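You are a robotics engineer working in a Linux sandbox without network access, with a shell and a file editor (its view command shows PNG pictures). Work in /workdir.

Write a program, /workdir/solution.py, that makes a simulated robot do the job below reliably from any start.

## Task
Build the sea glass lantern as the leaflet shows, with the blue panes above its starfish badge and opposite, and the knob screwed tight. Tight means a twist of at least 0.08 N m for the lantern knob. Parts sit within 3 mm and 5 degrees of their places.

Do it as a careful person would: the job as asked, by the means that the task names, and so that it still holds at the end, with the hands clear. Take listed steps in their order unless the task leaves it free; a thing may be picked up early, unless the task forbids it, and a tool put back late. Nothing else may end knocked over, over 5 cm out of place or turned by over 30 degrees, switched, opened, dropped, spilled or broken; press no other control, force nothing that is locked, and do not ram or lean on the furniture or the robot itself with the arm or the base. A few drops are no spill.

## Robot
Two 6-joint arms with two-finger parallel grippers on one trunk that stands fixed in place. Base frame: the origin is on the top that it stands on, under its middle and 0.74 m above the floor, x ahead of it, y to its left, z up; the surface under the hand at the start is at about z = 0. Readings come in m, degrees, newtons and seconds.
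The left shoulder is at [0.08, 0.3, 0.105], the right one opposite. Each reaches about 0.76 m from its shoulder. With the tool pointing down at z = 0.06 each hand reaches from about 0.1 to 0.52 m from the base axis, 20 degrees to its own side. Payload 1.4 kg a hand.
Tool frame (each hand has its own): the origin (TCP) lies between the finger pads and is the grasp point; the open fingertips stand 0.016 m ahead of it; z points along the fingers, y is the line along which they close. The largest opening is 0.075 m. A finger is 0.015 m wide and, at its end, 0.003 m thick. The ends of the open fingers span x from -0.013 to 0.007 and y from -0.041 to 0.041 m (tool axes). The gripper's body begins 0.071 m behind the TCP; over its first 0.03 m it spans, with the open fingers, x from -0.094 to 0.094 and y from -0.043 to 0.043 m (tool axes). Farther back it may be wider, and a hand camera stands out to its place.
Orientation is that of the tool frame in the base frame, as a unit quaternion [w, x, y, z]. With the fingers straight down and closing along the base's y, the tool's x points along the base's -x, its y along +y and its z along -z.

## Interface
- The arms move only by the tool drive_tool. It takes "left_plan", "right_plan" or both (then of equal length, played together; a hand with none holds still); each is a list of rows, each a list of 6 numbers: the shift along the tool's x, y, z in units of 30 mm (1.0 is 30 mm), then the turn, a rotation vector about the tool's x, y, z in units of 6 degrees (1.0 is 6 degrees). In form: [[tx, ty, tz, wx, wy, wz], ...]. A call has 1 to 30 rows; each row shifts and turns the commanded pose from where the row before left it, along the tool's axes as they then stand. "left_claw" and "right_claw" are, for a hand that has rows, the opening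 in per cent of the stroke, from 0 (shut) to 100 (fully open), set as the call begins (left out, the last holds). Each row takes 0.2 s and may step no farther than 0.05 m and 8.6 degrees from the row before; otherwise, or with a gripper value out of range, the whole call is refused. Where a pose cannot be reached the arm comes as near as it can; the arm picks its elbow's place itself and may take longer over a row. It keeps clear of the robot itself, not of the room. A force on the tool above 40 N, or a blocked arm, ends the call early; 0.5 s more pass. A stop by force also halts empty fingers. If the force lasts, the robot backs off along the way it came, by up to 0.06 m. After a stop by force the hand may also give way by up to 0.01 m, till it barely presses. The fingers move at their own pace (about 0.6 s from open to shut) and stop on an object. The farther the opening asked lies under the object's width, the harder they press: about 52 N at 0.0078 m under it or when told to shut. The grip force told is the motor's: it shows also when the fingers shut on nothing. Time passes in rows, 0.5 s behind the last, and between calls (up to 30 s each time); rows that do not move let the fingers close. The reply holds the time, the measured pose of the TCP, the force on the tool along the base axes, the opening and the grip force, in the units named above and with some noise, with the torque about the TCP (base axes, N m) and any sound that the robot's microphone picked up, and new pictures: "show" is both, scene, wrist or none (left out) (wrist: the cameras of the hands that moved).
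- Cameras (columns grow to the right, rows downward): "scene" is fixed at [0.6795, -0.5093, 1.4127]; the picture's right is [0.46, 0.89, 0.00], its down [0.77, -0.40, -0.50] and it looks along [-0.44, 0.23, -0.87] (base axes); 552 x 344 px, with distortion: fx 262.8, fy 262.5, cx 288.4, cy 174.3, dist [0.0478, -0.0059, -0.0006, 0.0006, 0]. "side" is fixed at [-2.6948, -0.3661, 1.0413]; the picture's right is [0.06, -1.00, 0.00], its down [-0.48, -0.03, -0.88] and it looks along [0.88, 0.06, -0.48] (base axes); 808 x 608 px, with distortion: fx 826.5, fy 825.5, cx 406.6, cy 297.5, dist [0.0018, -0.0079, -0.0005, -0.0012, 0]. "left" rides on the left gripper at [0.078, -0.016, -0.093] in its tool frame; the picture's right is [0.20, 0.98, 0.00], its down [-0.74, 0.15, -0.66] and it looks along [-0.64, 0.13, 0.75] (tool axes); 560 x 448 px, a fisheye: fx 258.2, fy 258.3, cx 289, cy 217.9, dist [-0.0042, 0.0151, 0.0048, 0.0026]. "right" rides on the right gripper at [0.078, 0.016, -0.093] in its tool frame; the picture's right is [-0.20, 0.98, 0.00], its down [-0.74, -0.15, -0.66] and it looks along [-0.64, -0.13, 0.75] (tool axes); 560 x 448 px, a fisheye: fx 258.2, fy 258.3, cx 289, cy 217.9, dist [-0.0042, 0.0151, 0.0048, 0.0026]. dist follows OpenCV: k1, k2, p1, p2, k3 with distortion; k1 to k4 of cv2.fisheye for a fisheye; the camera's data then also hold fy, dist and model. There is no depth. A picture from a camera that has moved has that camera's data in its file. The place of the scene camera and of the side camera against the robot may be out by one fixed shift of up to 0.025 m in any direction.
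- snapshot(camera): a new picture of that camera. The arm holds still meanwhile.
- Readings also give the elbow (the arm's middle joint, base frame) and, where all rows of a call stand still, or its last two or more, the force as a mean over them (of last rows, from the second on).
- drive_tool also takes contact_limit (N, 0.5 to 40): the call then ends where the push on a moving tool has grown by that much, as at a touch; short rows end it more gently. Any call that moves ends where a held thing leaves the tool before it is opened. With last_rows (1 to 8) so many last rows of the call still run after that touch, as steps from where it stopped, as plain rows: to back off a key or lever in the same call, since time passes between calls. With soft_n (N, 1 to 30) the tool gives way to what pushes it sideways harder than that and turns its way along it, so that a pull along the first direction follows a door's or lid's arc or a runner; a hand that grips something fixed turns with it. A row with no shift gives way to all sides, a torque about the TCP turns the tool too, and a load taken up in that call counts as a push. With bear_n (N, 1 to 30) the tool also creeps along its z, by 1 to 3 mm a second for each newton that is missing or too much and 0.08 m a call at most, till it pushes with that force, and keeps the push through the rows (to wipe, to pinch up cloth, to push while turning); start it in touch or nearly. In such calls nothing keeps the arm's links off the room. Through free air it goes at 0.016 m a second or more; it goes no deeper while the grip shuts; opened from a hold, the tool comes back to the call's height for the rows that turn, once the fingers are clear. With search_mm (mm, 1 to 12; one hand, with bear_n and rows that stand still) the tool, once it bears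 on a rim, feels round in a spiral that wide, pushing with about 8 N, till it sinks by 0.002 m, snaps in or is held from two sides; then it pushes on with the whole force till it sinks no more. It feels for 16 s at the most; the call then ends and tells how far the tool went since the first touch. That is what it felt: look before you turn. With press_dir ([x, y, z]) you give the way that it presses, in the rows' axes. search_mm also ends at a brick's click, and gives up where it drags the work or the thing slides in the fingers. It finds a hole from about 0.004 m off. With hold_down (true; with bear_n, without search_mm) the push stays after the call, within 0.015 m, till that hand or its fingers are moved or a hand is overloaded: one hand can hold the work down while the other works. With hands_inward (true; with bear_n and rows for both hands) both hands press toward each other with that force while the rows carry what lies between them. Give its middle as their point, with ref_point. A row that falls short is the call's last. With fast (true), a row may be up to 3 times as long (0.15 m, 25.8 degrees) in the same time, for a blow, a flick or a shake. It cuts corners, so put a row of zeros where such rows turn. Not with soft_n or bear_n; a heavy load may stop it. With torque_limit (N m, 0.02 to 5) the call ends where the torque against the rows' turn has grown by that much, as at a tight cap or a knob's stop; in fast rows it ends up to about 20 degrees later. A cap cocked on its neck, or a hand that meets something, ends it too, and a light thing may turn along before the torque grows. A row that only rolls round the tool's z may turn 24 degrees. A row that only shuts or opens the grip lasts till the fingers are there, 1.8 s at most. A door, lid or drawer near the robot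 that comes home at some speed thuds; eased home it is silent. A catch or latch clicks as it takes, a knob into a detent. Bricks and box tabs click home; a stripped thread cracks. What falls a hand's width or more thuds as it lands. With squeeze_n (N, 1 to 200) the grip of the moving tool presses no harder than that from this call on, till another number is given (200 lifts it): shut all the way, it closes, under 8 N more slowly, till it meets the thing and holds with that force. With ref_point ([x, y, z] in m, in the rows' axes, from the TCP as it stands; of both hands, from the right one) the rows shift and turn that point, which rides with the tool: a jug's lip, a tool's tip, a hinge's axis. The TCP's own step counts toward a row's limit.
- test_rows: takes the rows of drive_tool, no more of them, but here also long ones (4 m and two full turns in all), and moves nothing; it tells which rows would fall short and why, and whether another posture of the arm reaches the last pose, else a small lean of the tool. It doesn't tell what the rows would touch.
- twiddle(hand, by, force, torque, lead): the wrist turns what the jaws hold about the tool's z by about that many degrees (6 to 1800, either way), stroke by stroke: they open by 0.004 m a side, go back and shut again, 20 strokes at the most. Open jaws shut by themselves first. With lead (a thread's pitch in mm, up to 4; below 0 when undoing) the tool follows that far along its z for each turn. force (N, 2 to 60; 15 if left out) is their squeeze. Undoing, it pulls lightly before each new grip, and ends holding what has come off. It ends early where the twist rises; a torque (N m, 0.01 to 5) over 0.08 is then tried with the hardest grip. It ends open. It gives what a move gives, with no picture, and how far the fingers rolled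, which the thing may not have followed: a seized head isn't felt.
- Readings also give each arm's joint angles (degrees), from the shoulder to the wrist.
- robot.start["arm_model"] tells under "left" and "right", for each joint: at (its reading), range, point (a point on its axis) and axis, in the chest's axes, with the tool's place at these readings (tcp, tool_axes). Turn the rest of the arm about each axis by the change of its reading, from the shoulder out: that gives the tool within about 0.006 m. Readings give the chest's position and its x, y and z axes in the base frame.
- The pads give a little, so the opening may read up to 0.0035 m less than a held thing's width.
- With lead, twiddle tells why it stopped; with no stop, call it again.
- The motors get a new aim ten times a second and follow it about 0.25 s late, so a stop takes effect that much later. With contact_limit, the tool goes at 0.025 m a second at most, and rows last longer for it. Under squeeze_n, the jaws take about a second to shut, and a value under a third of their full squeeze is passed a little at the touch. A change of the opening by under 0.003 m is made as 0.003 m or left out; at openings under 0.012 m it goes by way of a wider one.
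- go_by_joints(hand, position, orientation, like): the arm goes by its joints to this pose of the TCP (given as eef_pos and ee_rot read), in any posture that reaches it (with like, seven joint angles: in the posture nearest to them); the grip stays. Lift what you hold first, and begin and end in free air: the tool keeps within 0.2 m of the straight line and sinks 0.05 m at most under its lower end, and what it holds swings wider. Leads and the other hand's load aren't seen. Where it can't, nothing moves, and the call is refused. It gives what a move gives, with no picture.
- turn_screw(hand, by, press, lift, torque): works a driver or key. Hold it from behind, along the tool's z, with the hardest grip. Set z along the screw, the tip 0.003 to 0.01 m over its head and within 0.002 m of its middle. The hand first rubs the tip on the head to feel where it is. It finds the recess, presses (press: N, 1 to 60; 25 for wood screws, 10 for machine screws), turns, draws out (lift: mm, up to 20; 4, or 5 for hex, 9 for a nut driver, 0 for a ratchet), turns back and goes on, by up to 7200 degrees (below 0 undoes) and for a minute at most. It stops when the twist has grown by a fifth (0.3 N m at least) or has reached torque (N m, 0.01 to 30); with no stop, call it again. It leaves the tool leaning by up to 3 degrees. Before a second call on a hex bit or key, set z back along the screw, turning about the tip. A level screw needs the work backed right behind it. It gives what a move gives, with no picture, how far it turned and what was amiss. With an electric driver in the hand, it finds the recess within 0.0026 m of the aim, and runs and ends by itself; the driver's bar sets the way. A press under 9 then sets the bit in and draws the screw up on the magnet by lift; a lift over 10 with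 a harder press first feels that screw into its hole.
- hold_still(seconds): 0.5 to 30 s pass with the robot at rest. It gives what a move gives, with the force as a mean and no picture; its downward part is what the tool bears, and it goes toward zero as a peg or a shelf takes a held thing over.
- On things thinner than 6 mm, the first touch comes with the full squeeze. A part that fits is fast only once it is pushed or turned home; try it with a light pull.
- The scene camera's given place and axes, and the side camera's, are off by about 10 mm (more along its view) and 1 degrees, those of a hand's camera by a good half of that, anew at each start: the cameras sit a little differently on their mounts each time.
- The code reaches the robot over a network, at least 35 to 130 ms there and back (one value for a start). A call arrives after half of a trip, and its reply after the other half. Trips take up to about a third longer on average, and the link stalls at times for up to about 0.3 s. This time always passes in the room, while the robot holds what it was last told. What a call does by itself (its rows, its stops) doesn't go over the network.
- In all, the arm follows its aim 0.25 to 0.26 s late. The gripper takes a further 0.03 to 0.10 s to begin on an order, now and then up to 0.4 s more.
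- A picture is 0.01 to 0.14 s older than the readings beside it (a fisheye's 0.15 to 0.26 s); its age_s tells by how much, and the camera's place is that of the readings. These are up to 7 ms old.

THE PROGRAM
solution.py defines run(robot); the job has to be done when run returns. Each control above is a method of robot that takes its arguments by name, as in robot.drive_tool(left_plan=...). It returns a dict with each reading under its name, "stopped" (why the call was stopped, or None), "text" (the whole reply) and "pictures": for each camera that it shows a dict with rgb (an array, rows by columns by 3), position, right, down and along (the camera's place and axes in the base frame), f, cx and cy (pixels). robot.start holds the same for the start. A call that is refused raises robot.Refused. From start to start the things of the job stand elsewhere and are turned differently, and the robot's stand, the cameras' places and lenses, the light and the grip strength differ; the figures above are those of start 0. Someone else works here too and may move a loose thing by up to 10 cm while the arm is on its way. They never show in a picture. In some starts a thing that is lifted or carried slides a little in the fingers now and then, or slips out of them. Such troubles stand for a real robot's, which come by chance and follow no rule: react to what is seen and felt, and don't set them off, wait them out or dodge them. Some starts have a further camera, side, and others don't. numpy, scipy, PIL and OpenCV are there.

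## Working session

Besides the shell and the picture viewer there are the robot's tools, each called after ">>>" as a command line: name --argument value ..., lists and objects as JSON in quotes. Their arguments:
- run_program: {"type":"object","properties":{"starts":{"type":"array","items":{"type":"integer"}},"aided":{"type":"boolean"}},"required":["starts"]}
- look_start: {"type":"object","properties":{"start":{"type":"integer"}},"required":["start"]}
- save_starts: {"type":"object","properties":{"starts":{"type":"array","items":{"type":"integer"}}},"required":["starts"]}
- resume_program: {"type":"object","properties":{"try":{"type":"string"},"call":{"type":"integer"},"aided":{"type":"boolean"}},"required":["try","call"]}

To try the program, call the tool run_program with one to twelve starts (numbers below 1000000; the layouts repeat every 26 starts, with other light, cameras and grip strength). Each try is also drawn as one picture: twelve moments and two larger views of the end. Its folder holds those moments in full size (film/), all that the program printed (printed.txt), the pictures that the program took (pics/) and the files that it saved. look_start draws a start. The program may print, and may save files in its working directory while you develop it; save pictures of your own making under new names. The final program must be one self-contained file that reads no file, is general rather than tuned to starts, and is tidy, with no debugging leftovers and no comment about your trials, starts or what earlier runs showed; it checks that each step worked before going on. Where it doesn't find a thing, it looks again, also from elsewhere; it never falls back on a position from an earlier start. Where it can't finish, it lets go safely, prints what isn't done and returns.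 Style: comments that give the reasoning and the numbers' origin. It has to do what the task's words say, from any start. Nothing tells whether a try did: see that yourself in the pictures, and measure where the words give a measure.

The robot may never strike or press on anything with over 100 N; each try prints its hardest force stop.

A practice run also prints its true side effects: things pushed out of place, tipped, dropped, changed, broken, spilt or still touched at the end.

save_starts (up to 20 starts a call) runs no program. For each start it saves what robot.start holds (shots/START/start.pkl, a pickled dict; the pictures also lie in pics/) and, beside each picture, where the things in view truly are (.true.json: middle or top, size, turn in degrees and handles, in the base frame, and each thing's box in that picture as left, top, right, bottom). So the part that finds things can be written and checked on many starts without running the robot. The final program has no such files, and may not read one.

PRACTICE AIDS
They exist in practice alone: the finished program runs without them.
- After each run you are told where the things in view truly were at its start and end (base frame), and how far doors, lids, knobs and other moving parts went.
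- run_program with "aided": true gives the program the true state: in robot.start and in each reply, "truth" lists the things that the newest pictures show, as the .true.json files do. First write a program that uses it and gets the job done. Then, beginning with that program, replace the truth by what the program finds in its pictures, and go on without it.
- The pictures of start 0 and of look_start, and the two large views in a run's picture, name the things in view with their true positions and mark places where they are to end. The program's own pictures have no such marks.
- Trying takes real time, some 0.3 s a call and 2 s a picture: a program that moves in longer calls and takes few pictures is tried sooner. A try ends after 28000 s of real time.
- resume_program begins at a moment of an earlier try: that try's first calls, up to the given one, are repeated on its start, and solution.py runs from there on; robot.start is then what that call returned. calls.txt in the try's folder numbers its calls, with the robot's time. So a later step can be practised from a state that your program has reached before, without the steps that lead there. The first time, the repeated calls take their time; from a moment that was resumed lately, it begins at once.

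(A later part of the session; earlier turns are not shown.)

```bash
cd /workdir; cat src/j_plan.py src/k_arm.py
```

```text
# ----------------------------------------------------------------------------------------------
# Planning. The arm does not keep clear of the room by itself.
# ----------------------------------------------------------------------------------------------

def thin(points, cell):
    return points[np.unique(np.floor(points / cell), axis=0, return_index=True)[1]]


@lru_cache(None)
def hand_probe(opening):
    """Balls (x, y, z, radius) in the tool's axes that cover the hand; coarser far from the tips."""
    shape = hand_shape(opening)
    points = np.vstack([shape.corners, shape.points, shape.skin[0]])
    zones = ((-20, 20, 5, 0), (-62.5, -20, 11, 2), (-200, -62.5, 20, 7))
    balls = []
    for low, high, cell, radius in zones:
        own = thin(points[(points[:, 2] >= low * MM) & (points[:, 2] < high * MM)], cell * MM)
        balls.append(np.c_[own, np.full(len(own), radius * MM)])
    camera = [(86, 18, -102, 30), (55, 10, -100, 22), (25, 5, -92, 20)]
    return np.vstack(balls + [np.array(camera) * MM])


class Planner:
    def __init__(self, world, start):
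        self.world, self.chain, self.tool = world, world.chain, world.tool
        # Room is left for corrections, and the elbow stays off its stretch (at 14 degrees).
        self.limits = self.chain.limits + (2.5, -2.5)
        self.limits[2, 0] = 24
        self.limits[4] = 15, 165
        # The mast between the arms has a round foot, and leans back.
        mast = Shape()
        mast.drum((53, 0), (53, 50), (35, 110))
        mast.solid([(x - 0.27 * (z - 100), y, z) for x in (-25, 25) for y in (-25, 25) for z in (100, 700)])
        other = Shape()
        other.block((-115, 115), (-65, 65), (-260, 25))
        # The arm's own foot is a plate with the first motor on it, and the shoulder above that.
        foot = Shape()
        foot.solid([(40 * x, y * wide, z) for x, y in CORNERS for wide, z in ((100, 0), (100, 20), (40, 70))])
        foot.drum((55, 60), (55, 150))
        self.fixed = [(mast.finish(), shift(-0.015)), (other.finish(), reading_pose(start, "left")),
                      (foot.finish(), shift(*self.chain.points[0, :2]))]
        random = np.random.default_rng(0)
        self.resorts = self.solve(np.array([
            self.stance(*random.uniform((-60, 0.18, 0.17, 10, -30), (90, 0.42, 0.33, 60, 30)))
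            for _ in range(300)]))
        self.resorts = self.resorts[0][self.resorts[1]]

    def stance(self, azimuth, reach, height, tilt, roll):
        """A tool pose about the arm's first axis, with the fingers leaning outward by tilt."""
        return shift(*self.chain.points[0, :2]) @ spin(azimuth) @ shift(reach, 0, height) \
            @ spin(180 - tilt, EY) @ spin(roll)

    def solve(self, targets, guess=None, leeway=0.0):
        """The joint readings that put the true tool at each pose, and which poses it reaches."""
        if guess is None:
            guess = np.tile([0.0, 25, 80, 50, 90, 0], (len(targets), 1))
            away = apply(targets, (-0.044, 0, -0.17)) - self.chain.points[0]
            guess[:, 0] = np.arctan2(away[:, 1], away[:, 0]) / DEG
        q, reached = self.chain.solve(targets, guess, self.tool.mount, self.limits + (-8, 8))
        q = q - self.tool.bend(q - self.tool.bend(q))
        return q, reached & (self.spare(q) > -leeway)

    def nearest(self, target, q):
        """The joint readings near q for a pose; at a joint's limit the tool leans instead."""
        low, high = (self.limits + (-2, 2)).T
        weights = np.repeat([1, 0.02], 3)
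        for _ in range(3):
            T, J = self.chain.jacobian(q + self.tool.bend(q), self.tool.mount)
            miss = np.r_[target[:3, 3] - T[:3, 3], rotvec(target[:3, :3] @ T[:3, :3].T)]
            q = q + lsq_linear(J * weights[:, None] / MM, miss * weights / MM, (low - q, high - q), "bvls").x
        return q

    def lever(self, q, spot):
        """Where a spot of the tool is, and how it moves for each degree of the three large joints."""
        T, J = self.chain.jacobian(q + self.tool.bend(q), self.tool.mount)
        return apply(T, spot), J[:3, :3] + np.cross(J[3:, :3].T, T[:3, :3] @ spot).T

    def raised(self, q, spot, height):
        """The joint angles that lift a spot of the tool with the wrist left as it is, by a height
        or as far as the elbow allows."""
        goal = self.lever(q, spot)[0]
        for _ in range(8):
            goal = goal + height / 8 * EZ
            point, J = self.lever(q, spot)
            higher = q + np.r_[np.linalg.solve(J, goal - point), 0, 0, 0]
            if higher[2] < self.limits[2, 0] - 4:
                break
            q = higher
        return q

    def spare(self, q):
        """How far the joints are from their limits, in degrees."""
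        return np.minimum(q - self.limits[:, 0], self.limits[:, 1] - q).min(-1)

    def obstacles(self, ignore=()):
        return self.fixed + [(thing.shape, thing.pose()) for thing in self.world.things
                             if thing.parent is not self.world.hand and thing not in ignore]

    def clearance(self, q, opening, obstacles, load=None):
        """For each row of q, how far the arm stays from the table and the obstacles, up to
        30 mm. The load is a shape with its pose in the hand."""
        T, joints, _ = self.chain.links(q + self.tool.bend(q), self.tool.mount)
        balls = hand_probe(round(opening / MM))
        if load is not None:
            points = apply(load[1], load[0].cloud)
            balls = np.vstack([balls, np.c_[points, np.zeros(len(points))]])
        # The wrist's two motors and the forearm.
        links = [joints[:, 4]] + [joints[:, 3] + s * (joints[:, 2] - joints[:, 3])
                                  for s in np.linspace(0, 1, 6)]
        points = np.concatenate([apply(T, balls[:, :3]), np.stack(links, 1)], 1).astype(np.float32)
        radii = np.r_[balls[:, 3], [0.05] * len(links)].astype(np.float32)
        lows = points[..., 2] - radii
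        room = np.minimum(lows.min(1), 30 * MM)
        # The hand may meet its own upper arm, which the robot keeps some 60 mm clear.
        own, upper = points[:, :len(balls)] - joints[:, None, 1], joints[:, 2] - joints[:, 1]
        share = np.clip(own @ upper[..., None] / (upper[0] @ upper[0]), 0, 1)
        apart = np.linalg.norm(own - share * upper[:, None], axis=2) - balls[:, 3]
        room = np.minimum(room, apart.min(1) - 60 * MM)
        for shape, place in obstacles:
            corners = apply(place, shape.corners)
            rows, columns = np.nonzero(lows < corners[:, 2].max() + 30 * MM)
            own = apply(inv(place).astype(np.float32), points[rows, columns])
            box = np.maximum(shape.low - own, own - shape.high).max(1) - radii[columns]
            near = box < room[rows]
            if near.any():
                gap = np.maximum(shape.distance(own[near]) - radii[columns[near]], box[near])
                np.minimum.at(room, rows[near], gap)
        return room

    def vantages(self, thing, opening, load=None):
        """Two postures from which the camera has a thing's place in sight, from different sides.
        That place lies ahead of the hand, where the fingers hide nothing."""
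        middle = apply(thing.pose(), thing.shape.middle)
        back = 70 * MM + thing.shape.radius
        poses = np.array([shift(*middle) @ spin(azimuth) @ spin(180 - tilt, EY) @ shift(-0.02, 0, -far)
                          for azimuth in range(0, 360, 20) for tilt in (0, 15, 30, 45, 60)
                          for far in (back, back + 0.05)])
        q, reached = self.solve(poses)
        q = q[reached]
        q = q[self.clearance(q, opening, self.obstacles(), load) > 20 * MM]
        eyes = (self.tool.pose_at(q) @ self.world.camera.local)[:, :3, 3]
        points = apply(thing.pose(), thing.shape.cloud[::len(thing.shape.cloud) // 40 + 1])
        others = [(shape, inv(T)) for shape, T in self.obstacles([thing, *self.world.riders(thing)])]
        hidden = [np.any([shape.hides(apply(T, eye), apply(T, points), -2 * MM) for shape, T in others], 0)
                  for eye in eyes]
        rays = middle - eyes
        worth = (1.05 - np.mean(hidden, -1)) / np.linalg.norm(rays, axis=1) * (1 - unit(rays)[:, 2])
        if not len(q):
            return []
        first = worth.argmax()
        apart = np.linalg.norm(unit(rays) - unit(rays[first]), axis=1)
        return [q[first], q[(worth * np.minimum(apart, 0.6)).argmax()]]

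    def line(self, a, b, degrees=2.0):
        return np.linspace(a, b, int(np.abs(b - a).max() / degrees) + 2)

    def path(self, start, goal, opening, load=None, margin=15 * MM):
        """Joint angles to go through, along straight lines in joint space; None if none is free.
        Near its ends a way needs only as much room as the ends have themselves."""
        obstacles = self.obstacles()
        ends = np.array([start, goal])
        tips = self.tool.pose_at(ends)[:, :3, 3]
        at_ends = self.clearance(ends, opening, obstacles, load)

        def free(a, b):
            way = self.line(a, b)
            far = np.linalg.norm(self.tool.pose_at(way)[:, None, :3, 3] - tips, axis=2)
            need = np.minimum((at_ends - 0.5 * MM + 0.1 * far).min(1), margin)
            return all((self.clearance(way[part], opening, obstacles, load) >= need[part]).all()
                       for part in (slice(2, None, 4), slice(None)) if len(way[part]))

        if free(start, goal):
            return [goal]
        # Otherwise by way of poses above the ends, or of the resorts high over the table.
        above = np.array([shift(z=up) @ T @ spin(lean, EY) @ shift(z=-back)
                          for T in self.tool.pose_at(ends) for up in (0.02, 0.05, 0.09, 0.14)
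                          for lean in (0, -15, -30) for back in (0, 0.04)])
        above, reached = self.solve(above)
        nodes = np.vstack([above[reached], self.resorts])
        nodes = nodes[self.clearance(nodes, opening, obstacles, load) > 0.6 * margin]
        nodes = np.vstack([ends, nodes])
        weights = np.array([1, 1, 1, 0.7, 0.6, 0.4])
        lengths = np.linalg.norm((nodes[:, None] - nodes) * weights, axis=2) + 8
        lengths[0, 1] = lengths[1, 0] = 0
        passed = set()
        for _ in range(250):
            before = dijkstra(lengths, indices=0, return_predecessors=True)[1]
            if before[1] < 0:
                break
            route = [1]
            while route[0]:
                route.insert(0, before[route[0]])
            for a, b in zip(route, route[1:]):
                if (a, b) not in passed and not free(nodes[a], nodes[b]):
                    lengths[a, b] = lengths[b, a] = 0
                    break
                passed.add((a, b))
            else:
                return list(nodes[route[1:]])
        return None


# ----------------------------------------------------------------------------------------------
# Driving the right arm.
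# ----------------------------------------------------------------------------------------------

class Trouble(Exception):
    """A step did not go as it should."""


class Arm:
    """The joints are springs with dry friction. Rows go on from the pose last commanded, so that
    pose is kept track of, and each joint's command is led by what friction and weight take off."""
    STIFFNESS = np.array([300, 380, 380, 16, 20, 11]) * DEG        # N m per degree (measured)

    def __init__(self, robot, world, planner):
        self.robot, self.world, self.planner = robot, world, planner
        self.chain, self.tool = world.chain, world.tool
        self.aim = self.tool.q.copy()       # the joint angles of the commanded pose
        self.lead = np.zeros(6)             # the part of them that is meant for friction
        self.lag = np.array([0.03, 0.12, 0.04, 0.6, 0.6, 0.6])     # degrees that friction takes
        self.droop = np.zeros(6)            # and that weight adds; both are learnt on the way
        self.reply = robot.start
        self.held, self.grasp = None, 0.0   # the thing in the fingers, and their opening on it

    @property
    def opening(self):
        return self.reply["right_grip_width"]

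    @property
    def load(self):
        return self.held and (self.held.shape, self.held.local)

    def take(self, reply):
        self.reply = reply
        self.world.note(reply)

    def send(self, rows, **options):
        try:
            self.take(self.robot.drive_tool(right_plan=np.round(rows, 5).tolist(), **options))
        except self.robot.Refused as refusal:
            self.relax()
            raise Trouble(f"a move was refused ({refusal})") from None
        debug_call(self, rows, options)
        stopped = self.reply["stopped"]
        # Friction and a light push leave a large joint under 2 degrees off its aim.
        if not stopped and np.abs(self.tool.q - self.aim)[:3].max() > 3.5:
            stopped = "the arm fell short of its aim"
        if stopped:
            self.relax()
            self.take(self.robot.hold_still(seconds=1))     # fingers that lost their load shut
            debug_call(self, [], {"hold": 1})
        if self.held and self.opening < self.grasp / 2:
            thing, self.held = self.held, None
            self.world.lose(thing)
            raise Trouble(f"the {thing.name} slipped out of the fingers")
        if stopped:
            raise Trouble(stopped)

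    def anchor(self):
        """Rows are relative, so the pose commanded drifts off the one kept track of, by some 2 mm
        in 50 calls. An absolute order sets it anew."""
        T, like = self.chain.links(self.aim)[0], np.array(self.reply["right_joint angles"])
        like[self.chain.used] = self.aim
        x, y, z, w = Rotation.from_matrix(T[:3, :3]).as_quat()
        with suppress(self.robot.Refused):
            self.take(self.robot.go_by_joints(hand="right", position=T[:3, 3].tolist(),
                                              orientation=[w, x, y, z], like=like.tolist()))
            debug_call(self, [], {"sync": 1})

    def relax(self):
        """Commands the pose at which the arm stands, so that it presses on nothing."""
        self.aim, self.lead = self.tool.q.copy(), np.zeros(6)
        self.anchor()

    def run(self, aims, rest=0, **options):
        """Commands these joint angles, one for each row, and then stands for some rows."""
        poses = self.chain.links(np.vstack([self.aim, *aims]))[0]
        rows = [to_twist(inv(a) @ b) / np.repeat([30 * MM, 6 * DEG], 3)
                for a, b in zip(poses, poses[1:])] + [np.zeros(6)] * rest
        for first in range(0, len(rows), 30):
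            if len(aims):
                self.aim = aims[min(first + 30, len(aims)) - 1]
            last = first + 30 >= len(rows)
            self.send(rows[first:first + 30],
                      **{k: v for k, v in options.items() if last or k != "show"})

    def follow(self, route, pace=35 * MM, rest=1, touching=False, wait=0, **options):
        """Goes along straight lines in joint space, by this much for each row."""
        aims, at = [self.aim] * (1 + wait), self.tool.q
        for goal in route:
            move, at = goal - at, goal
            self.lead = np.where(np.abs(move) > 0.1, self.lag * np.sign(move),
                                 self.lead.clip(-0.6 * self.lag, 0.6 * self.lag))
            ends = aims[-1], goal + self.lead - self.droop
            way = self.chain.links(np.linspace(*ends, 9))[0]
            steps = np.array([to_twist(inv(a) @ b) for a, b in zip(way, way[1:])])
            count = 8 * max(np.linalg.norm(steps[:, :3], axis=1).max() / pace,
                            np.linalg.norm(steps[:, 3:], axis=1).max() / min(7.5 * DEG, pace / 0.2))
            aims += list(np.linspace(*ends, int(max(count, np.abs(move).max() / 10)) + 2)[1:])
        self.run(aims[1:], rest, **options)
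        if not touching:
            miss = (np.abs(move) > 0.5) * (self.tool.q - at).clip(-0.3, 0.3)
            debug_trail(self, move, pace)
            self.droop += 0.25 * miss
            self.lag[3:] = (self.lag - 0.08 * miss * np.sign(move))[3:].clip(0.2, 1)

    def straight(self, goals, step=10 * MM):
        """The joint angles along straight lines through poses of the tool."""
        start, poses = self.tool.pose(), []
        for goal in np.reshape(goals, (-1, 4, 4)):
            twist = to_twist(inv(start) @ goal)
            count = int(max(np.linalg.norm(twist[:3]) / step, np.linalg.norm(twist[3:]) / (4 * DEG)))
            poses += [blend(start, goal, (k + 1) / (count + 1)) for k in range(count + 1)]
            start = goal
        route = [self.tool.q]
        for T in poses:
            route.append(self.planner.nearest(T, route[-1]))
            miss = to_twist(inv(T) @ self.tool.pose_at(route[-1]))
            if np.linalg.norm(miss[:3]) > 2 * MM or np.linalg.norm(miss[3:]) > 6 * DEG:
                raise Trouble("the arm cannot go straight there")
        return route[1:]

    def slide(self, goals, pace=12 * MM, **options):
        self.follow(self.straight(goals, pace), 1.2 * pace, **options)

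    def nudge(self, point, step, rest=3, **options):
        """Shifts a point that rides on the tool with the three large joints alone, which follow
        to 0.5 mm, while friction holds the wrist."""
        q = self.tool.q
        move = np.linalg.solve(self.planner.lever(q, apply(inv(self.tool.pose()), point))[1], step)
        lead = np.r_[np.where(np.abs(move) > 0.05, self.lag[:3] * np.sign(move), self.lead[:3]), 0, 0, 0]
        goal = np.r_[self.aim[:3] + move + (lead - self.lead)[:3], (q - self.droop)[3:]]
        self.lead = lead
        count = int(np.linalg.norm(step) / (2 * MM)) + 1
        self.run(np.linspace(self.aim, goal, count + 1)[1:], rest, **options)

    def strain(self, q, force):
        """By how many degrees the joints give way when the tool pushes with a force."""
        J = self.chain.jacobian(q + self.tool.bend(q), self.tool.mount)[1]
        return J[:3].T @ force / DEG / self.STIFFNESS

    def travel(self, goal, opening=None, **options):
        """Goes to joint angles by a free way; empty fingers take the opening on the way."""
        self.anchor()
        wide = max(self.opening, opening or 0)
        for margin in (20 * MM, 10 * MM):
            route = self.planner.path(self.tool.q, goal, wide, self.load, margin)
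            if route is not None:
                break
        else:
            raise Trouble("no free way")
        if opening is not None:
            options["right_claw"] = self.claw(opening)
        self.follow(route, **options)

    def claw(self, opening):
        return float(np.clip(100 * opening / STROKE, 0, 100))

    def open(self, opening):
        self.held = None
        self.run([], 2, right_claw=self.claw(opening))

    def shut(self, squeeze):
        self.run([], 6, right_claw=0, squeeze_n=squeeze)

    def look(self, *doubted):
        """Learns from the picture of the last call, or from a new one."""
        if "right" not in (self.reply.get("pictures") or {}):
            self.run([], 2, show="wrist")
        shot = self.world.shot(self.reply)
        self.world.observe(shot, doubted)
        debug_look(self, shot)
        return shot
```

```bash
cd /workdir; cat src/l_kit.py src/m_grip.py src/z_debug.py
```

```text
# ----------------------------------------------------------------------------------------------
# Finding the kit.
# ----------------------------------------------------------------------------------------------

# Stances (azimuth, reach, height, tilt, roll) from which the camera sees all that the arm can
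# reach. They lie high over the tallest part, so they are safe before anything has been seen.
SURVEY = [(-15, 0.22, 0.18, 12, 0), (25, 0.24, 0.18, 12, 0), (65, 0.22, 0.18, 12, 0),
          (45, 0.33, 0.21, 28, 20), (15, 0.33, 0.21, 28, 0), (-10, 0.38, 0.21, 28, -20)]
SECOND_SURVEY = [(-45, 0.28, 0.2, 22, 0), (0, 0.3, 0.2, 22, 25), (35, 0.17, 0.17, 5, 0),
                 (85, 0.2, 0.18, 12, 0), (65, 0.33, 0.21, 28, 0), (-25, 0.42, 0.22, 35, 0)]


class Kit:
    """The things on the bench. The base's axes are turned so that its badge faces along -y."""

    def __init__(self, world, arm):
        self.world, self.arm = world, arm
        self.surveys, self.racks = [SURVEY, SECOND_SURVEY], {}
        # Up first, then round.
        rise = arm.planner.stance(arm.tool.q[0], 0.26, 0.185, 15, 0)
        arm.follow(arm.planner.solve(rise[None])[0], rest=0, right_claw=arm.claw(8 * MM))
        self.shots = self.survey(self.surveys.pop(0))
        self.base = self.insist("base", self.find_base)
        self.insist("starfish badge", self.find_badge)
        self.find("leaflet", leaflet_shape(), needed=False)
        # Large things first: once known, they are masked out in the search for the others.
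        self.roof = self.find("roof", roof_shape())
        self.frame = self.find("top frame", frame_shape())
        self.panes = self.find_board("pane", PANE_RACKS, pane_shape("glass"), PANE_SEATS)
        self.posts = self.find_board("post", POST_RACKS, post_shape(), POST_SEATS)
        self.holder = self.find("candle holder", holder_shape())
        self.candle = self.find("candle", candle_shape())
        self.knob = self.find("knob", knob_shape())
        for thing in (self.roof, self.frame, self.holder, self.candle, self.knob):
            world.settle(thing)
        self.sort_panes()

    def visit(self, postures, *doubted):
        """Pictures from each of these postures that the arm finds a way to."""
        shots = []
        for q in postures:
            with suppress(Trouble):
                self.arm.travel(q, rest=3, show="wrist")
                shots.append(self.arm.look(*doubted))
        return shots

    def survey(self, stances):
        arm, planner = self.arm, self.arm.planner
        q = planner.solve(np.array([planner.stance(*stance) for stance in stances]))[0]
        return self.visit(q[planner.clearance(q, arm.opening, planner.obstacles(), arm.load) > 20 * MM])

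    def inspect(self, thing):
        return self.visit(self.arm.planner.vantages(thing, self.arm.opening, self.arm.load), thing)

    def insist(self, name, attempt, needed=True):
        """What the attempt finds in the pictures so far, or else in more from elsewhere."""
        while True:
            found = attempt()
            if found or (not self.surveys and not needed):
                return found
            if not self.surveys:
                raise Trouble(f"the {name} is not to be seen")
            self.shots += self.survey(self.surveys.pop(0))

    def find_base(self):
        # Till the base has shown how the arm errs, the pictures are too far apart to be joined.
        world, shape = self.world, base_shape()
        for shot in self.shots[1:] + self.shots[:1]:
            found = world.seek(shape, [shot], least=0.8)
            if found:
                base = world.add("base", shape)
                order = sorted(self.shots, key=lambda other: np.abs(other.q - shot.q).sum())
                world.place(base, (found[0], order))
                world.floors.append((base, (68 * MM, 68 * MM), DECK * MM))
                spots = MM * np.array([(x, y, DECK) for x in (-55, -35, 0, 35, 55) for y in (-36, 36)])
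                white = np.median(world.samples(base, spots, EZ, self.shots)[0], 0)
                world.white = white / white[1]
                return base
        return None

    def find_badge(self):
        """The badge is a blue plate, 40 mm wide, round the starfish in the middle of one side."""
        spots = MM * np.array([(x, -68, z) for x in (-15, -11, 11, 15) for z in (19, 23, 27)])
        for turn in (spin(90 * k) for k in range(4)):
            blue = self.world.samples(self.base, apply(turn, spots), -turn[:3, 1], self.shots)[1]["blue"]
            if blue.sum() > 0.4 * (len(blue) + 5):
                self.base.turn(turn)
                return True
        return False

    def find(self, name, shape, needed=True):
        found = self.insist(name, lambda: self.world.seek(shape, self.shots), needed)
        if found:
            thing = self.world.add(name, shape)
            self.world.place(thing, found)
            return thing
        return None

    def find_board(self, name, racks, shape, seats):
        """A board is sought together with the four parts that stand in its racks."""
        world = self.world
        found = self.insist(name + " board",
                            lambda: world.seek(board_shape(racks, shape, seats), self.shots))
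        board = world.add(name + " board", board_shape(racks))
        parts = [world.add(name, shape, board, seat, spread(np.array([1.5, 0.7, 0.3]), 1))
                 for seat in seats]
        world.place(board, found, parts)
        world.floors.append((board, (130 * MM, 120 * MM), BOARD * MM))
        self.racks[name] = board
        return parts

    def sort_panes(self):
        spots = MM * np.array([(x, 0, z) for x in range(-32, 33, 8) for z in range(30, 88, 8)])
        blueness = []
        for pane in self.panes:
            faces = [self.world.samples(pane, spots, side * EY, self.shots)[1] for side in (-1, 1)]
            blue, green = (sum(face[colour].sum() for face in faces) for colour in ("blue", "green"))
            blueness.append((blue + 1) / (blue + green + 2))
        debug("blueness", np.round(blueness, 2))
        for rank, k in enumerate(np.argsort(blueness)):
            colour = "green" if rank < 2 else "blue"
            self.panes[k].name, self.panes[k].shape = colour + " pane", pane_shape(colour)

    def refind(self, thing, guesses=()):
        """Looks closely at where a thing was, and then all round, for where it is now. What rides
        on it is sought with it."""
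        world = self.world
        riders, before = world.riders(thing), thing.pose()
        shape = thing.shape
        if riders:
            shape = Shape(period=360)
            for member in (thing, *riders):
                shape.include(member.shape, inv(before) @ member.pose())
            shape.finish()
        least = 0.5 if riders else 0.7 if thing is self.base else 0.55     # joints hide edges
        for stances in (SURVEY, SECOND_SURVEY, None):
            shots = self.inspect(thing)
            if shots and not thing.shape.loose and thing.fit.match > 0.75:
                return
            found = shots and world.seek(shape, shots, [thing, *riders],
                                         apply(thing.pose(), shape.middle),
                                         [thing.pose(), *guesses], least)
            if found:
                break
            if stances is None:
                raise Trouble(f"the {thing.name} is not to be seen")
            shots = self.survey(stances)
            found = shots and world.seek(shape, shots, [thing, *riders], least=least)
            if found:
                thing.put(None, found[0], slack(thing, 4, 5))
        T, shots = found
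        # Of the turns at which it looks the same, the one nearest to how it stood.
        T = max(T @ turns_of(thing.shape), key=lambda turned: turned[:3, 0] @ before[:3, 0])
        moved = np.linalg.norm(apply(T, shape.middle) - apply(before, shape.middle))
        debug("refind", thing.name, "moved %.1f" % (moved / MM), "tilt %.0f" % angle_between(T[:3, 2], EZ))
        if shape.loose and not riders or moved > 8 * MM:
            world.place(thing, (T, shots), riders)
            world.settle(thing)


# ----------------------------------------------------------------------------------------------
# Ways to hold each part, places to put it, and the choice among them.
# ----------------------------------------------------------------------------------------------

def grip(tilt, lowest, across=0.0):
    """The hand in a part's axes: closing along y round y = across, leaning by tilt, with the
    fingers' lowest point at a height (mm)."""
    T = spin(180 - tilt, EY)
    tips = apply(T, MM * np.array([(7, 0, 16), (-13, 0, 16)]))
    return shift(-apply(T, (0, 0, 6 * MM))[0], across * MM, lowest * MM - tips[:, 2].min()) @ T


def turning_grips(height, most=150):
    """Grips for a part that is not upright: the fingers' ends close on its axis, at a height."""
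    return [(shift(z=height * MM) @ spin(180 - tilt, EY) @ shift(2 * MM, 0, -10 * MM), 1)
            for tilt in range(-most, most + 1, 15)]


class Handling:
    """grips: (hand in the part's axes, cost); `turning` ones serve only to lay it down anew.
    width: of the part between the pads; gap: how much wider they open; squeeze (N); lift: how far
    it must go straight up to be free; play: how exactly it must meet its seat."""

    def __init__(self, shape, grips, turning, width, gap, squeeze, lift, play):
        balls = hand_probe(round(width) + 4)
        rows = [(T, cost, k < len(grips)) for k, (T, cost) in enumerate(grips + turning)
                if (shape.distance(apply(T, balls[:, :3])) > balls[:, 3] / 2).all()]
        self.grips, self.costs, self.final = map(np.array, zip(*rows))
        self.width, self.open, self.squeeze = width * MM, (width + gap) * MM, squeeze
        self.lift, self.play = lift * MM, play * MM


HOLDER = Handling(holder_shape(), [(grip(tilt, low), abs(tilt) / 10 + (low - 8) / 2)
                                   for tilt in range(-30, 41, 10) for low in (8, 12)],
                  turning_grips(11), width=50, gap=18, squeeze=25, lift=15, play=0.6)
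CANDLE = Handling(candle_shape(), [(grip(tilt, 23), abs(tilt) / 10) for tilt in range(-50, 61, 10)],
                  turning_grips(24), width=38, gap=26, squeeze=20, lift=15, play=0.7)
# The arm cannot hold the hand upright at the height of the posts' tops, so it leans.
POST = Handling(post_shape(), [(grip(tilt, low), tilt / 25 + low / 15)
                               for tilt in range(30, 72, 2) for low in (96, 86, 76, 66, 56)]
                + [(T, 12) for T, _ in turning_grips(75, 60)],
                turning_grips(60, 120), width=18, gap=24, squeeze=200, lift=24, play=0.5)
PANE = Handling(pane_shape("glass"), [(grip(tilt, low), abs(tilt) / 30 + (70 - low) / 30)
                                      for tilt in range(-50, 66, 5) for low in (70, 60, 50, 40)],
                [], width=4, gap=18, squeeze=40, lift=22, play=0.7)
FRAME = Handling(frame_shape(), [(grip(tilt, 1.5, PITCH * side), abs(tilt) / 15)
                                 for tilt in range(-30, 46, 5) for side in (-1, 1)],
                 [], width=24, gap=20, squeeze=50, lift=15, play=0.7)
ROOF = Handling(roof_shape(), [(grip(tilt, 36), abs(tilt) / 15) for tilt in range(-30, 56, 5)],
                [], width=35.8, gap=26, squeeze=40, lift=15, play=0.7)
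KNOB = Handling(knob_shape(), [(grip(tilt, 9), abs(tilt - 35) / 15) for tilt in range(20, 66, 5)],
                turning_grips(19), width=27.5, gap=26, squeeze=20, lift=15, play=0.6)


class Seat:
    """A part's pose in a frame (a thing; None: the table). In mm above that: entry, where it meets
    what guides it; clear, where it can touch nothing; drop, from where it may be left to fall."""

    def __init__(self, frame, local, entry=0.0, clear=0.0, drop=0.0):
        self.frame, self.local = frame, local
        self.entry, self.clear, self.drop = entry * MM, max(entry, clear) * MM, drop * MM

    def origin(self):
        return np.eye(4) if self.frame is None else self.frame.pose()

    def pose(self, x=0.0, y=0.0, z=0.0):
        return self.origin() @ shift(x, y, z) @ self.local

    def miss(self, thing, spot=(0, 0, 0)):
        """How far off a spot of a thing is, along the frame's axes."""
        return apply(inv(self.origin()) @ thing.pose(), spot) - apply(self.local, spot)

    def skew(self, thing):
        """By how many degrees a thing is turned out of the seat, as far as that shows."""
        R, period = (inv(self.pose()) @ thing.pose())[:3, :3], thing.shape.period
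        return max(angle_between(R[:, 2], EZ), abs(wrap(heading(R[:, 0]), period)) if period else 0)


def turns_of(shape):
    return np.array([spin(a) for a in np.arange(0, 360, shape.period or 15)])


def rate_grips(planner, thing, T, handling, grips, rise, drop=0.0, leeway=0.0):
    """The cost of each (turn, grip) for a part at pose T that also has to be carried `rise`
    straight up from there; and the height, up to `drop`, at which the hand would let go. A grip
    that is taken already is allowed some leeway (degrees at a limit, mm at an obstacle)."""
    hands = (T @ turns_of(thing.shape)[:, None] @ grips).reshape(-1, 4, 4)
    obstacles = planner.obstacles([thing])
    cost, let_go = np.full(len(hands), np.inf), np.zeros(len(hands))
    # The fingers have to point downward and close about level.
    left = np.flatnonzero((hands[:, 2, 2] < -0.2) & (np.abs(hands[:, 2, 1]) < 0.45))
    top, room, cramped = np.zeros((len(hands), 6)), np.zeros(len(hands)), np.zeros(len(hands))
    if len(left):
        top[left], reached = planner.solve(shift(z=rise) @ hands[left], None, leeway)
        left = left[reached]
        room[left] = planner.clearance(top[left], handling.width, obstacles)
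        left = left[room[left] > (1 - leeway) * MM]
    if len(left):       # the open hand should be able to come and go along its fingers
        q, reached = planner.solve(shift(z=drop + 10 * MM) @ hands[left] @ shift(z=-30 * MM), top[left])
        cramped[left] = ~reached | (planner.clearance(q, handling.open, obstacles) < 3 * MM)
    for height in np.arange(0, drop + MM, 10 * MM):
        if not len(left):
            break
        q, reached = planner.solve(shift(z=height) @ hands[left], top[left], leeway)
        gap = np.min([room[left]] + [planner.clearance(q, opening, obstacles)
                                     for opening in (handling.width, handling.open)], 0)
        spare = np.minimum(planner.spare(q), planner.spare(top[left]))
        # With the elbow bent less than 55 degrees the arm overshoots small steps by millimetres.
        own = 0.06 * np.maximum(10 - spare, 0) ** 2 + 0.06 * np.maximum(11 - gap / MM, 0) ** 2 \
            + 0.008 * np.maximum(55 - top[left, 2], 0) ** 2 + 0.15 * height / MM + 0.002 * np.abs(q[:, 4:] - (90, 0)).sum(1) \
            + 15 * np.abs(hands[left, 2, 1]) + 8 * cramped[left]
        better = reached & (gap > (1 - leeway) * MM) & (own < cost[left])
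        cost[left[better]], let_go[left[better]] = own[better], height
        left = left[~(reached & (gap > 4 * MM))]
    return cost.reshape(-1, len(grips)), let_go.reshape(-1, len(grips))


def rate_seat(planner, thing, seat, handling, grips, leeway=0.0):
    return rate_grips(planner, thing, seat.pose(), handling, grips, seat.clear + 4 * MM, seat.drop, leeway)


import time as _time
np.set_printoptions(precision=2, suppress=True, linewidth=200)
_log = open("log.txt", "a")
_count = [0, 0]


def debug(*a):
    print(*a, file=_log, flush=True)


def debug_call(arm, rows, options):
    r = arm.reply
    _count[0] += 1
    print(_count[0], r["time"], *arm.tool.q.round(3), *arm.aim.round(3), *r.get("right_mean force", r["right_ft_force"]), *r["right_torque"], file=open("state.txt", "a"))
    text = [l for l in r["text"].split("\n") if l and not l.startswith(("left_", "right_", "chest", "time", "right joints", "left joints", "stops so"))]
    debug("  #%d t%.0f rows %d" % (_count[0], r["time"], len(rows)), " ".join("%s=%s" % (k[:7], v if not isinstance(v, float) else round(v, 1)) for k, v in options.items() if k not in ("show", "press_dir")),
          "F", np.array(r.get("right_mean force", r["right_ft_force"])).round(0), "w %.1f/%.0f" % (r["right_grip_width"] * 1e3, r["right_gripper_force"]), "dq", (arm.tool.q - arm.aim).round(1), " | ".join(dict.fromkeys(text))[:130])


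def debug_look(arm, shot):
    _count[1] += 1
    im = cv2.resize(shot.picture.rgb[..., ::-1].astype("u1"), None, fx=2, fy=2, interpolation=cv2.INTER_CUBIC)
    line = ""
    for t in arm.world.things:
        f = t.fit
        if f.seen > 8:
            line += " %s %.2f" % (t.name.split()[-1][:5], f.match) + ("(%.1f)" % (np.linalg.norm(f.step[:3]) * 1e3) if np.linalg.norm(f.step[:3]) > 0.001 else "")
        if hasattr(f, "outline"):
            for p, m in zip(f.outline.pixels, f.misses):
                cv2.circle(im, tuple(((p + 0.5) * 32 - 8).astype(int)), 16, (0, 255, 0) if abs(m) < 1 else (0, 0, 255), -1, cv2.LINE_AA, 4)
    cv2.imwrite("L%03d.jpg" % _count[1], im)
    debug("   L%d" % _count[1], line)
    import pickle
    pickle.dump(dict(call=_count[0], q=shot.q, camera=arm.world.camera.pose(), mount=arm.world.camera.local, opening=arm.opening, truth=arm.reply.get("truth"),
                     data={k: (np.asarray(v, "u1") if k == "rgb" else v) for k, v in arm.reply["pictures"]["right"].items()},
                     things=[(t.name, t.pose()) for t in arm.world.things]), open("L%03d.pkl" % _count[1], "wb"))


def debug_trail(arm, move, pace):
    print(_count[0], pace, *move.round(2), *(arm.tool.q - arm.aim).round(3), *arm.tool.q.round(1), *(arm.lead - arm.droop).round(3), file=open("trail.txt", "a"))


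def debug_save(job, name):
    import pickle
    class P(pickle.Pickler):
        def persistent_id(self, o):
            if o is job.arm.robot:
                return "robot"
            if isinstance(o, type) and globals().get(o.__name__) is o and o.__module__ == __name__:
                return o.__name__
        def reducer_override(self, o):
            if not isinstance(o, type) and type(o).__module__ == __name__ and not isinstance(o, Exception):
                return object.__new__, (type(o),), o.__dict__
            return NotImplemented
    P(open("ck_%s.pkl" % name, "wb")).dump((job, _count))
    debug("CHECKPOINT", name, "call", _count[0])


def debug_load(robot, path):
    import pickle
    class U(pickle.Unpickler):
        def persistent_load(self, k):
            return robot if k == "robot" else globals()[k]
    job, _count[:] = U(open(path, "rb")).load()
    debug("RESUMED", path, "dq", job.world.chain.read(robot.start) - job.world.tool.q)
    return job


def debug_miss(tag, thing, seat):
    T, H = thing.belief.relation(seat.frame, thing)
    R = rotvec(T[:3, :3] @ seat.local[:3, :3].T) / DEG
    debug("ST", tag, (seat.miss(thing) / MM).round(1), R.round(1), "sd", (np.sqrt(np.diag(H @ thing.belief.cov @ H.T)) / MM)[:3].round(1))


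def debug_wide(thing, fit, wide, scale):
    print(_count[1] + 1, thing.name.split()[-1], "held" if thing.parent is not None and thing.parent.name == "hand" else "free", scale, "seen %.0f match %.2f %.2f score %.1f %.1f" % (fit.seen, fit.match, wide.match, fit.score, wide.score),
          (to_twist(inv(fit.pose) @ wide.pose) / np.repeat([MM, DEG], 3)).round(1), "TAKEN" * bool(wide.match > max(0.7, fit.match) and wide.score > 1.05 * fit.score + 4), file=open("wide.txt", "a"))
```

```bash
cd /workdir; cat src/i_world.py src/e_belief.py
```

```text
# ----------------------------------------------------------------------------------------------
# The world as the right hand's camera shows it. The fixed cameras are too far off to help: a
# pixel of theirs is 3 to 5 mm, and the fits have 0.2 mm of play.
# ----------------------------------------------------------------------------------------------

def camera_pose(data):
    axes = np.transpose([data["right"], data["down"], data["along"]])
    return pose(data["position"], Rotation.from_matrix(axes).as_matrix())


def slack(thing, shift_mm, turn_deg):
    """The covariance of a shift, and of a turn about the thing's middle."""
    A = adjoint(shift(*thing.shape.middle))
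    return A @ spread(shift_mm, turn_deg) @ A.T


def sliding(thing, shift_mm, turn_deg):
    """The same for a thing that stays flat on the table."""
    return slack(thing, np.array([shift_mm, shift_mm, 0]), np.array([0, 0, turn_deg]))


def in_pads(thing, shift_mm, turn_deg):
    """The covariance of a held thing's shift and turn, given in the hand's axes at the pads."""
    A = adjoint(inv(thing.local) @ shift(z=6 * MM))
    return A @ spread(shift_mm, turn_deg) @ A.T


class Shot:
    """A picture, with the joint angles and the hand's shape that go with it."""

    def __init__(self, picture, q, hand):
        self.picture, self.q, self.hand = picture, q, hand


class World:
    def __init__(self, start):
        self.belief = Belief()
        self.chain = Chain(start, "right")
        self.tool = Tool(self.belief, self.chain, self.chain.read(start))
        data = start["pictures"]["right"]
        mount = inv(reading_pose(start, "right")) @ camera_pose(data)
        self.camera = Thing(self.belief, "camera", None, self.tool, mount,
                            spread(np.array([3.5, 5, 5]), 0.45))
        self.hand = Thing(self.belief, "hand", None, self.tool, cov=spread(0.1, 0.3))
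        self.things = []
        self.floors = []                # (thing, half sizes, height) of tops that things stand on
        self.white = (1.03, 1.0, 0.92)  # warm room light, till the base's top tells better
        self.note(start)
        # The fingers show in every picture, and tell how the camera sits on its mount.
        self.track(self.hand, self.shot(start))

    def note(self, reply):
        self.tool.stand_at(self.chain.read(reply))
        self.hand.shape = hand_shape(round(reply["right_grip_width"] / MM, 1))

    def shot(self, reply):
        return Shot(Picture(reply["pictures"]["right"]), self.tool.q, self.hand.shape)

    def add(self, name, shape, *where):
        self.things.append(Thing(self.belief, name, shape, *where))
        return self.things[-1]

    def riders(self, thing):
        return [other for other in self.things
                if other.parent is thing or (other.parent and other.parent.parent is thing)]

    def jostle(self, thing):
        """The base and the boards slide under a push of a few newtons on what they carry."""
        while thing is not None and thing.shape.loose:
            thing = thing.parent
        if thing is not None:
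            thing.loosen(sliding(thing, 0.8, 0.6))

    def lose(self, thing):
        """Takes a thing off the map till it is found again."""
        thing.hand_over(None)
        if thing in self.things:
            self.things.remove(thing)

    # Following things that are known.

    def standing(self, back, shot, but):
        """The shapes that may hide the things in `but`, with their poses in the camera's axes."""
        hand = inv(self.camera.local) @ self.hand.local
        return [(shot.hand, hand)] * (self.hand not in but) + [
            (thing.shape, hand @ thing.local if thing.parent is self.hand else back @ thing.pose())
            for thing in self.things if thing not in but]

    def track(self, thing, shot, budged=None):
        """Learns from the thing's edges in a picture. It is also tried that the thing has budged,
        by about this covariance or far more; that is believed only if it fits clearly better."""
        T, H = self.belief.relation(self.camera, thing)
        cov = H @ self.belief.cov @ H.T
        others = self.standing(inv(self.camera.pose()), shot, [thing])
        fit, leeway = Fit(shot.picture, thing.shape, T, cov, others), 0
        if fit.seen < 8 or not thing.shape.loose and fit.lever() < 2:
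            budged = None       # too little shows to tell
        for scale in () if budged is None else (1, 6):
            wide = Fit(shot.picture, thing.shape, T, cov + scale * budged, others)
            debug_wide(thing, fit, wide, scale)
            if wide.match > max(0.7, fit.match) and wide.score > 1.05 * fit.score + 4:
                fit, leeway = wide, scale * budged
            if fit.match > 0.75:
                break
        thing.loosen(leeway)
        if fit.seen > 8 and fit.match > 0.55:
            fit.teach(self.belief, H)
        thing.fit = fit

    def observe(self, shot, doubted=()):
        """Follows all things, the best known first, as they pin down the camera for the rest.
        A held thing can only slide along the pads, and turn between them."""
        def doubt(thing):
            H = self.belief.relation(self.camera, thing)[1]
            return thing in last, np.trace((H @ self.belief.cov @ H.T)[3:, 3:]) * thing.shape.rough

        last = [member for thing in doubted for member in (thing, *self.riders(thing))]
        for thing in sorted(self.things, key=doubt):
            budged = None
            if thing.parent is self.hand:
                budged = in_pads(thing, (3, 0.1, 3), (0.2, 5, 0.2))
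            elif thing in doubted:
                budged = slack(thing, 4, 5) if thing.shape.loose else sliding(thing, 4, 3)
            self.track(thing, shot, budged)

    def replay(self, things, shots):
        """Follows these things through earlier pictures."""
        now = self.tool.q
        for shot in shots:
            self.tool.stand_at(shot.q)
            for thing in things:
                self.track(thing, shot)
        self.tool.stand_at(now)

    # Finding things.

    def floor(self, points):
        """The height of the table, board or base under each point."""
        height = np.zeros(len(points))
        for thing, half, top in self.floors:
            inside = (np.abs(apply(inv(thing.pose()), points)[:, :2]) < half).all(1)
            height[inside] = top
        return height

    def view(self, shot, sought, lowest=BOARD):
        """Known things are masked out, but for the tops up to a height (mm)."""
        flat = [thing for thing, _, top in self.floors if top <= lowest * MM]
        tool = self.tool.pose_at(shot.q)
        covers = [(thing.shape, tool @ thing.local if thing.parent is self.hand else thing.pose())
                  for thing in self.things if thing not in sought + flat]
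        return View(shot.picture, tool @ self.camera.local, self.white, covers + [(shot.hand, tool)])

    def leaning(self, shape, T, sought):
        """Whether a thing at this pose lies across a step or against another thing."""
        corners = apply(T, shape.corners)
        around = np.vstack([corners + 3 * MM * np.array([x, y, 0]) for x, y in CORNERS])
        if not shape.loose:
            return False
        return np.ptp(self.floor(around)) > 0 or any(
            thing.shape.distance(apply(inv(thing.pose()), corners + (0, 0, 2 * MM))).min() < 0
            for thing in self.things if thing not in sought and thing.shape.loose)

    def doubt(self, shape, T, sought, shift_mm):
        """The covariance of a pose that a search has given."""
        A = adjoint(inv(T) @ shift(*apply(T, shape.middle)))
        turn = np.clip(0.25 / shape.radius, 2, 10)
        tilt = turn if self.leaning(shape, T, sought) else 2
        return A @ spread(shift_mm, np.array([tilt, tilt, turn])) @ A.T

    def seek(self, shape, shots, sought=(), near=None, guesses=(), least=0.55):
        """The pose at which the pictures show the shape, anywhere within the arm's reach or near
        a point, and the pictures in the order of how well they show it; None if they don't.
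        `sought` are the known things that the shape stands for."""
        sought, step = list(sought), grid_step(shape)
        if near is None:
            x, y = np.meshgrid(np.arange(-0.1, 0.72, step), np.arange(-0.5, 0.6, step))
        else:
            x, y = np.meshgrid(*[np.arange(-0.13, 0.13, step)] * 2)
        grid = np.stack([x, y, 0 * x], 2) + (self.chain.points[0] if near is None else near)
        grid[..., 2] = shape.loose * self.floor(grid.reshape(-1, 3)).reshape(x.shape)

        def aslant(poses):
            return [min(20, 0.7 / shape.radius) if self.leaning(shape, T, sought) else 1.5
                    for T in poses]

        # A part that was known may have fallen on the base, which looks much like some parts.
        searches = [(BOARD, least), (DECK, 0.75)][:2 if sought and shape.loose else 1]
        best, found = 1.0, None
        for lowest, needed in searches:
            views = [self.view(shot, sought, lowest) for shot in shots]
            for seed, score in search(views, shape, grid, aslant, guesses):
                cov = self.doubt(shape, seed, sought, 3 + shape.radius / (40 * MM))
                fits = [Fit(shot.picture, shape, view.back @ seed, cov,
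                            self.standing(view.back, shot, sought))
                        for shot, view in zip(shots, views)]
                seen = np.array([fit.seen / np.linalg.norm(fit.pose[:3, 3]) for fit in fits])
                shown = seen * [fit.match for fit in fits]
                match = shown.sum() / (seen.sum() + 1e-9)
                # Some 40 per cent of the edge points find a step by chance.
                worth = score * match * sum(max(fit.score - 0.6 * fit.seen, 0) for fit in fits) ** 0.5
                debug("  seed", seed[:3, 3].round(3), "tilt %.0f colour %.2f match %.2f worth %.2f" % (angle_between(seed[:3, 2], EZ), score, match, worth))
                if match > needed and worth > best:
                    best, found = worth, (seed, [shots[k] for k in np.argsort(-shown)])
        return found

    def settle(self, thing):
        """A thing that lies wholly on one top, nearly as it would rest there, does rest there."""
        T, shape = thing.pose(), thing.shape
        tilt = angle_between(T[:3, 2], EZ)
        rest = min(shape.tilts, key=lambda rest: abs(rest - tilt))
        if abs(tilt - rest) > 12 or self.leaning(shape, T, [thing]):
            return
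        middle = apply(T, shape.middle)
        turn = spin(rest - tilt, unit(np.cross(EZ, T[:3, 2])))
        level = shift(*middle) @ turn @ shift(*-middle) @ T
        level[2, 3] -= apply(level, shape.corners)[:, 2].min()
        level[2, 3] += self.floor(middle[None])[0] if shape.loose else 0
        if abs(level[2, 3] - T[2, 3]) < 8 * MM + 0.2 * shape.radius:
            A = adjoint(inv(level) @ shift(*apply(level, shape.middle)))
            if rest % 180:      # on its side it may still roll, and its shape is known less well
                cov = A @ spread(np.array([500, 500, 0.6]), np.array([2, 2, 200])) @ A.T \
                    + spread(0, np.array([0, 0, 200 * (shape.period == 0)]))
            else:
                cov = A @ spread(np.array([500, 500, 0.2]), np.array([0.1, 0.1, 200])) @ A.T
            thing.confine(None, level, cov)

    def place(self, thing, found, riders=()):
        """Puts a thing where it was found, and refines that with the pictures that show it."""
        T, shots = found
        if thing not in self.things:
            self.things.append(thing)
        thing.put(None, T, self.doubt(thing.shape, T, [thing], 4 + thing.shape.radius / (8 * MM)))
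        self.replay([thing, *riders], shots[:1])
        if not thing.shape.loose:
            self.settle(thing)
        self.replay([thing, *riders], shots[1:])

    def samples(self, thing, points, normal, shots):
        """The pixels at points of one of the thing's faces, in the pictures that show that face,
        and how well they agree with each colour."""
        rgb, colours = [], []
        for shot in shots:
            view = self.view(shot, [thing])
            T = view.back @ thing.pose()
            X = apply(T, points)
            seen = -unit(X) @ T[:3, :3] @ normal > 0.2
            for shape, place in self.standing(view.back, shot, [thing]):
                seen &= ~shape.hides(inv(place)[:3, 3], apply(inv(place), X), 2 * MM)
            pixels = shot.picture.project(X[seen])
            pixels = pixels[shot.picture.at(shot.picture.valid, pixels) > 0]
            rgb.append(shot.picture.at(shot.picture.rgb, pixels))
            colours.append(shot.picture.at(view.colours, pixels))
        return np.vstack(rgb), dict(zip(COLOURS, np.vstack(colours).T))


# ----------------------------------------------------------------------------------------------
# What is believed: one Kalman filter over the arm's faults and the poses of all things.
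# ----------------------------------------------------------------------------------------------

def spread(shift_mm, turn_deg):
    """The covariance of a twist, from standard deviations (one, or one for each axis)."""
    sigma = np.r_[np.full(3, MM) * shift_mm, np.full(3, DEG) * turn_deg]
    return np.diag(sigma ** 2)


class Belief:
    def __init__(self):
        self.cov = np.zeros((0, 0))
        self.members = []

    def add(self, member, cov):
        self.members.append(member)
        self.cov = block_diag(self.cov, cov)
        return slice(len(self.cov) - len(cov), len(self.cov))

    def relation(self, frame, thing):
        """The thing's pose in a frame (None: the table's), and how the state bears on it."""
        if frame is None:
            return thing.pose(), thing.gain()
        T = inv(frame.pose()) @ thing.pose()
        return T, thing.gain() - adjoint(inv(T)) @ frame.gain()

    def learn(self, gain, info, pull):
        """Takes in a measurement of gain @ state, given in information form."""
        PH = self.cov @ gain.T
        K = PH @ np.linalg.inv(np.eye(len(info)) + info @ gain @ PH)
        step = K @ pull
        self.cov -= K @ info @ PH.T
        self.cov = (self.cov + self.cov.T) / 2
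        for member in self.members:
            member.nudge(step[member.slot])


class Thing:
    """A pose that rides on a parent (None: the table), with a shape."""

    def __init__(self, belief, name, shape, parent=None, local=np.eye(4), cov=np.zeros((6, 6))):
        self.belief, self.name, self.shape = belief, name, shape
        self.parent, self.local = parent, local
        self.slot = belief.add(self, cov)

    def nudge(self, step):
        self.local = self.local @ from_twist(step)

    def pose(self):
        return self.local if self.parent is None else self.parent.pose() @ self.local

    def gain(self):
        if self.parent is None:
            H = np.zeros((6, len(self.belief.cov)))
        else:
            H = adjoint(inv(self.local)) @ self.parent.gain()
        H[:, self.slot] += np.eye(6)
        return H

    def put(self, parent, local, cov):
        """Forgets where the thing was."""
        self.parent, self.local = parent, local
        self.belief.cov[self.slot, :] = self.belief.cov[:, self.slot] = 0
        self.loosen(cov)

    def loosen(self, cov):
        self.belief.cov[self.slot, self.slot] += cov

    def turn(self, T):
        """Takes other axes for a thing that looks the same in them."""
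        self.local, A, P = self.local @ T, adjoint(inv(T)), self.belief.cov
        P[self.slot, :] = A @ P[self.slot, :]
        P[:, self.slot] = P[:, self.slot] @ A.T

    def hand_over(self, parent):
        """Lets the thing ride on another parent from now on."""
        self.local, H = self.belief.relation(parent, self)
        self.parent = parent
        P = self.belief.cov
        P[self.slot, :] = H @ P
        P[:, self.slot] = P @ H.T

    def confine(self, frame, local, cov):
        """Learns that the thing lies at `local` in a frame, within cov."""
        T, H = self.belief.relation(frame, self)
        info = np.linalg.inv(cov)
        self.belief.learn(H, info, info @ to_twist(inv(T) @ local))
```

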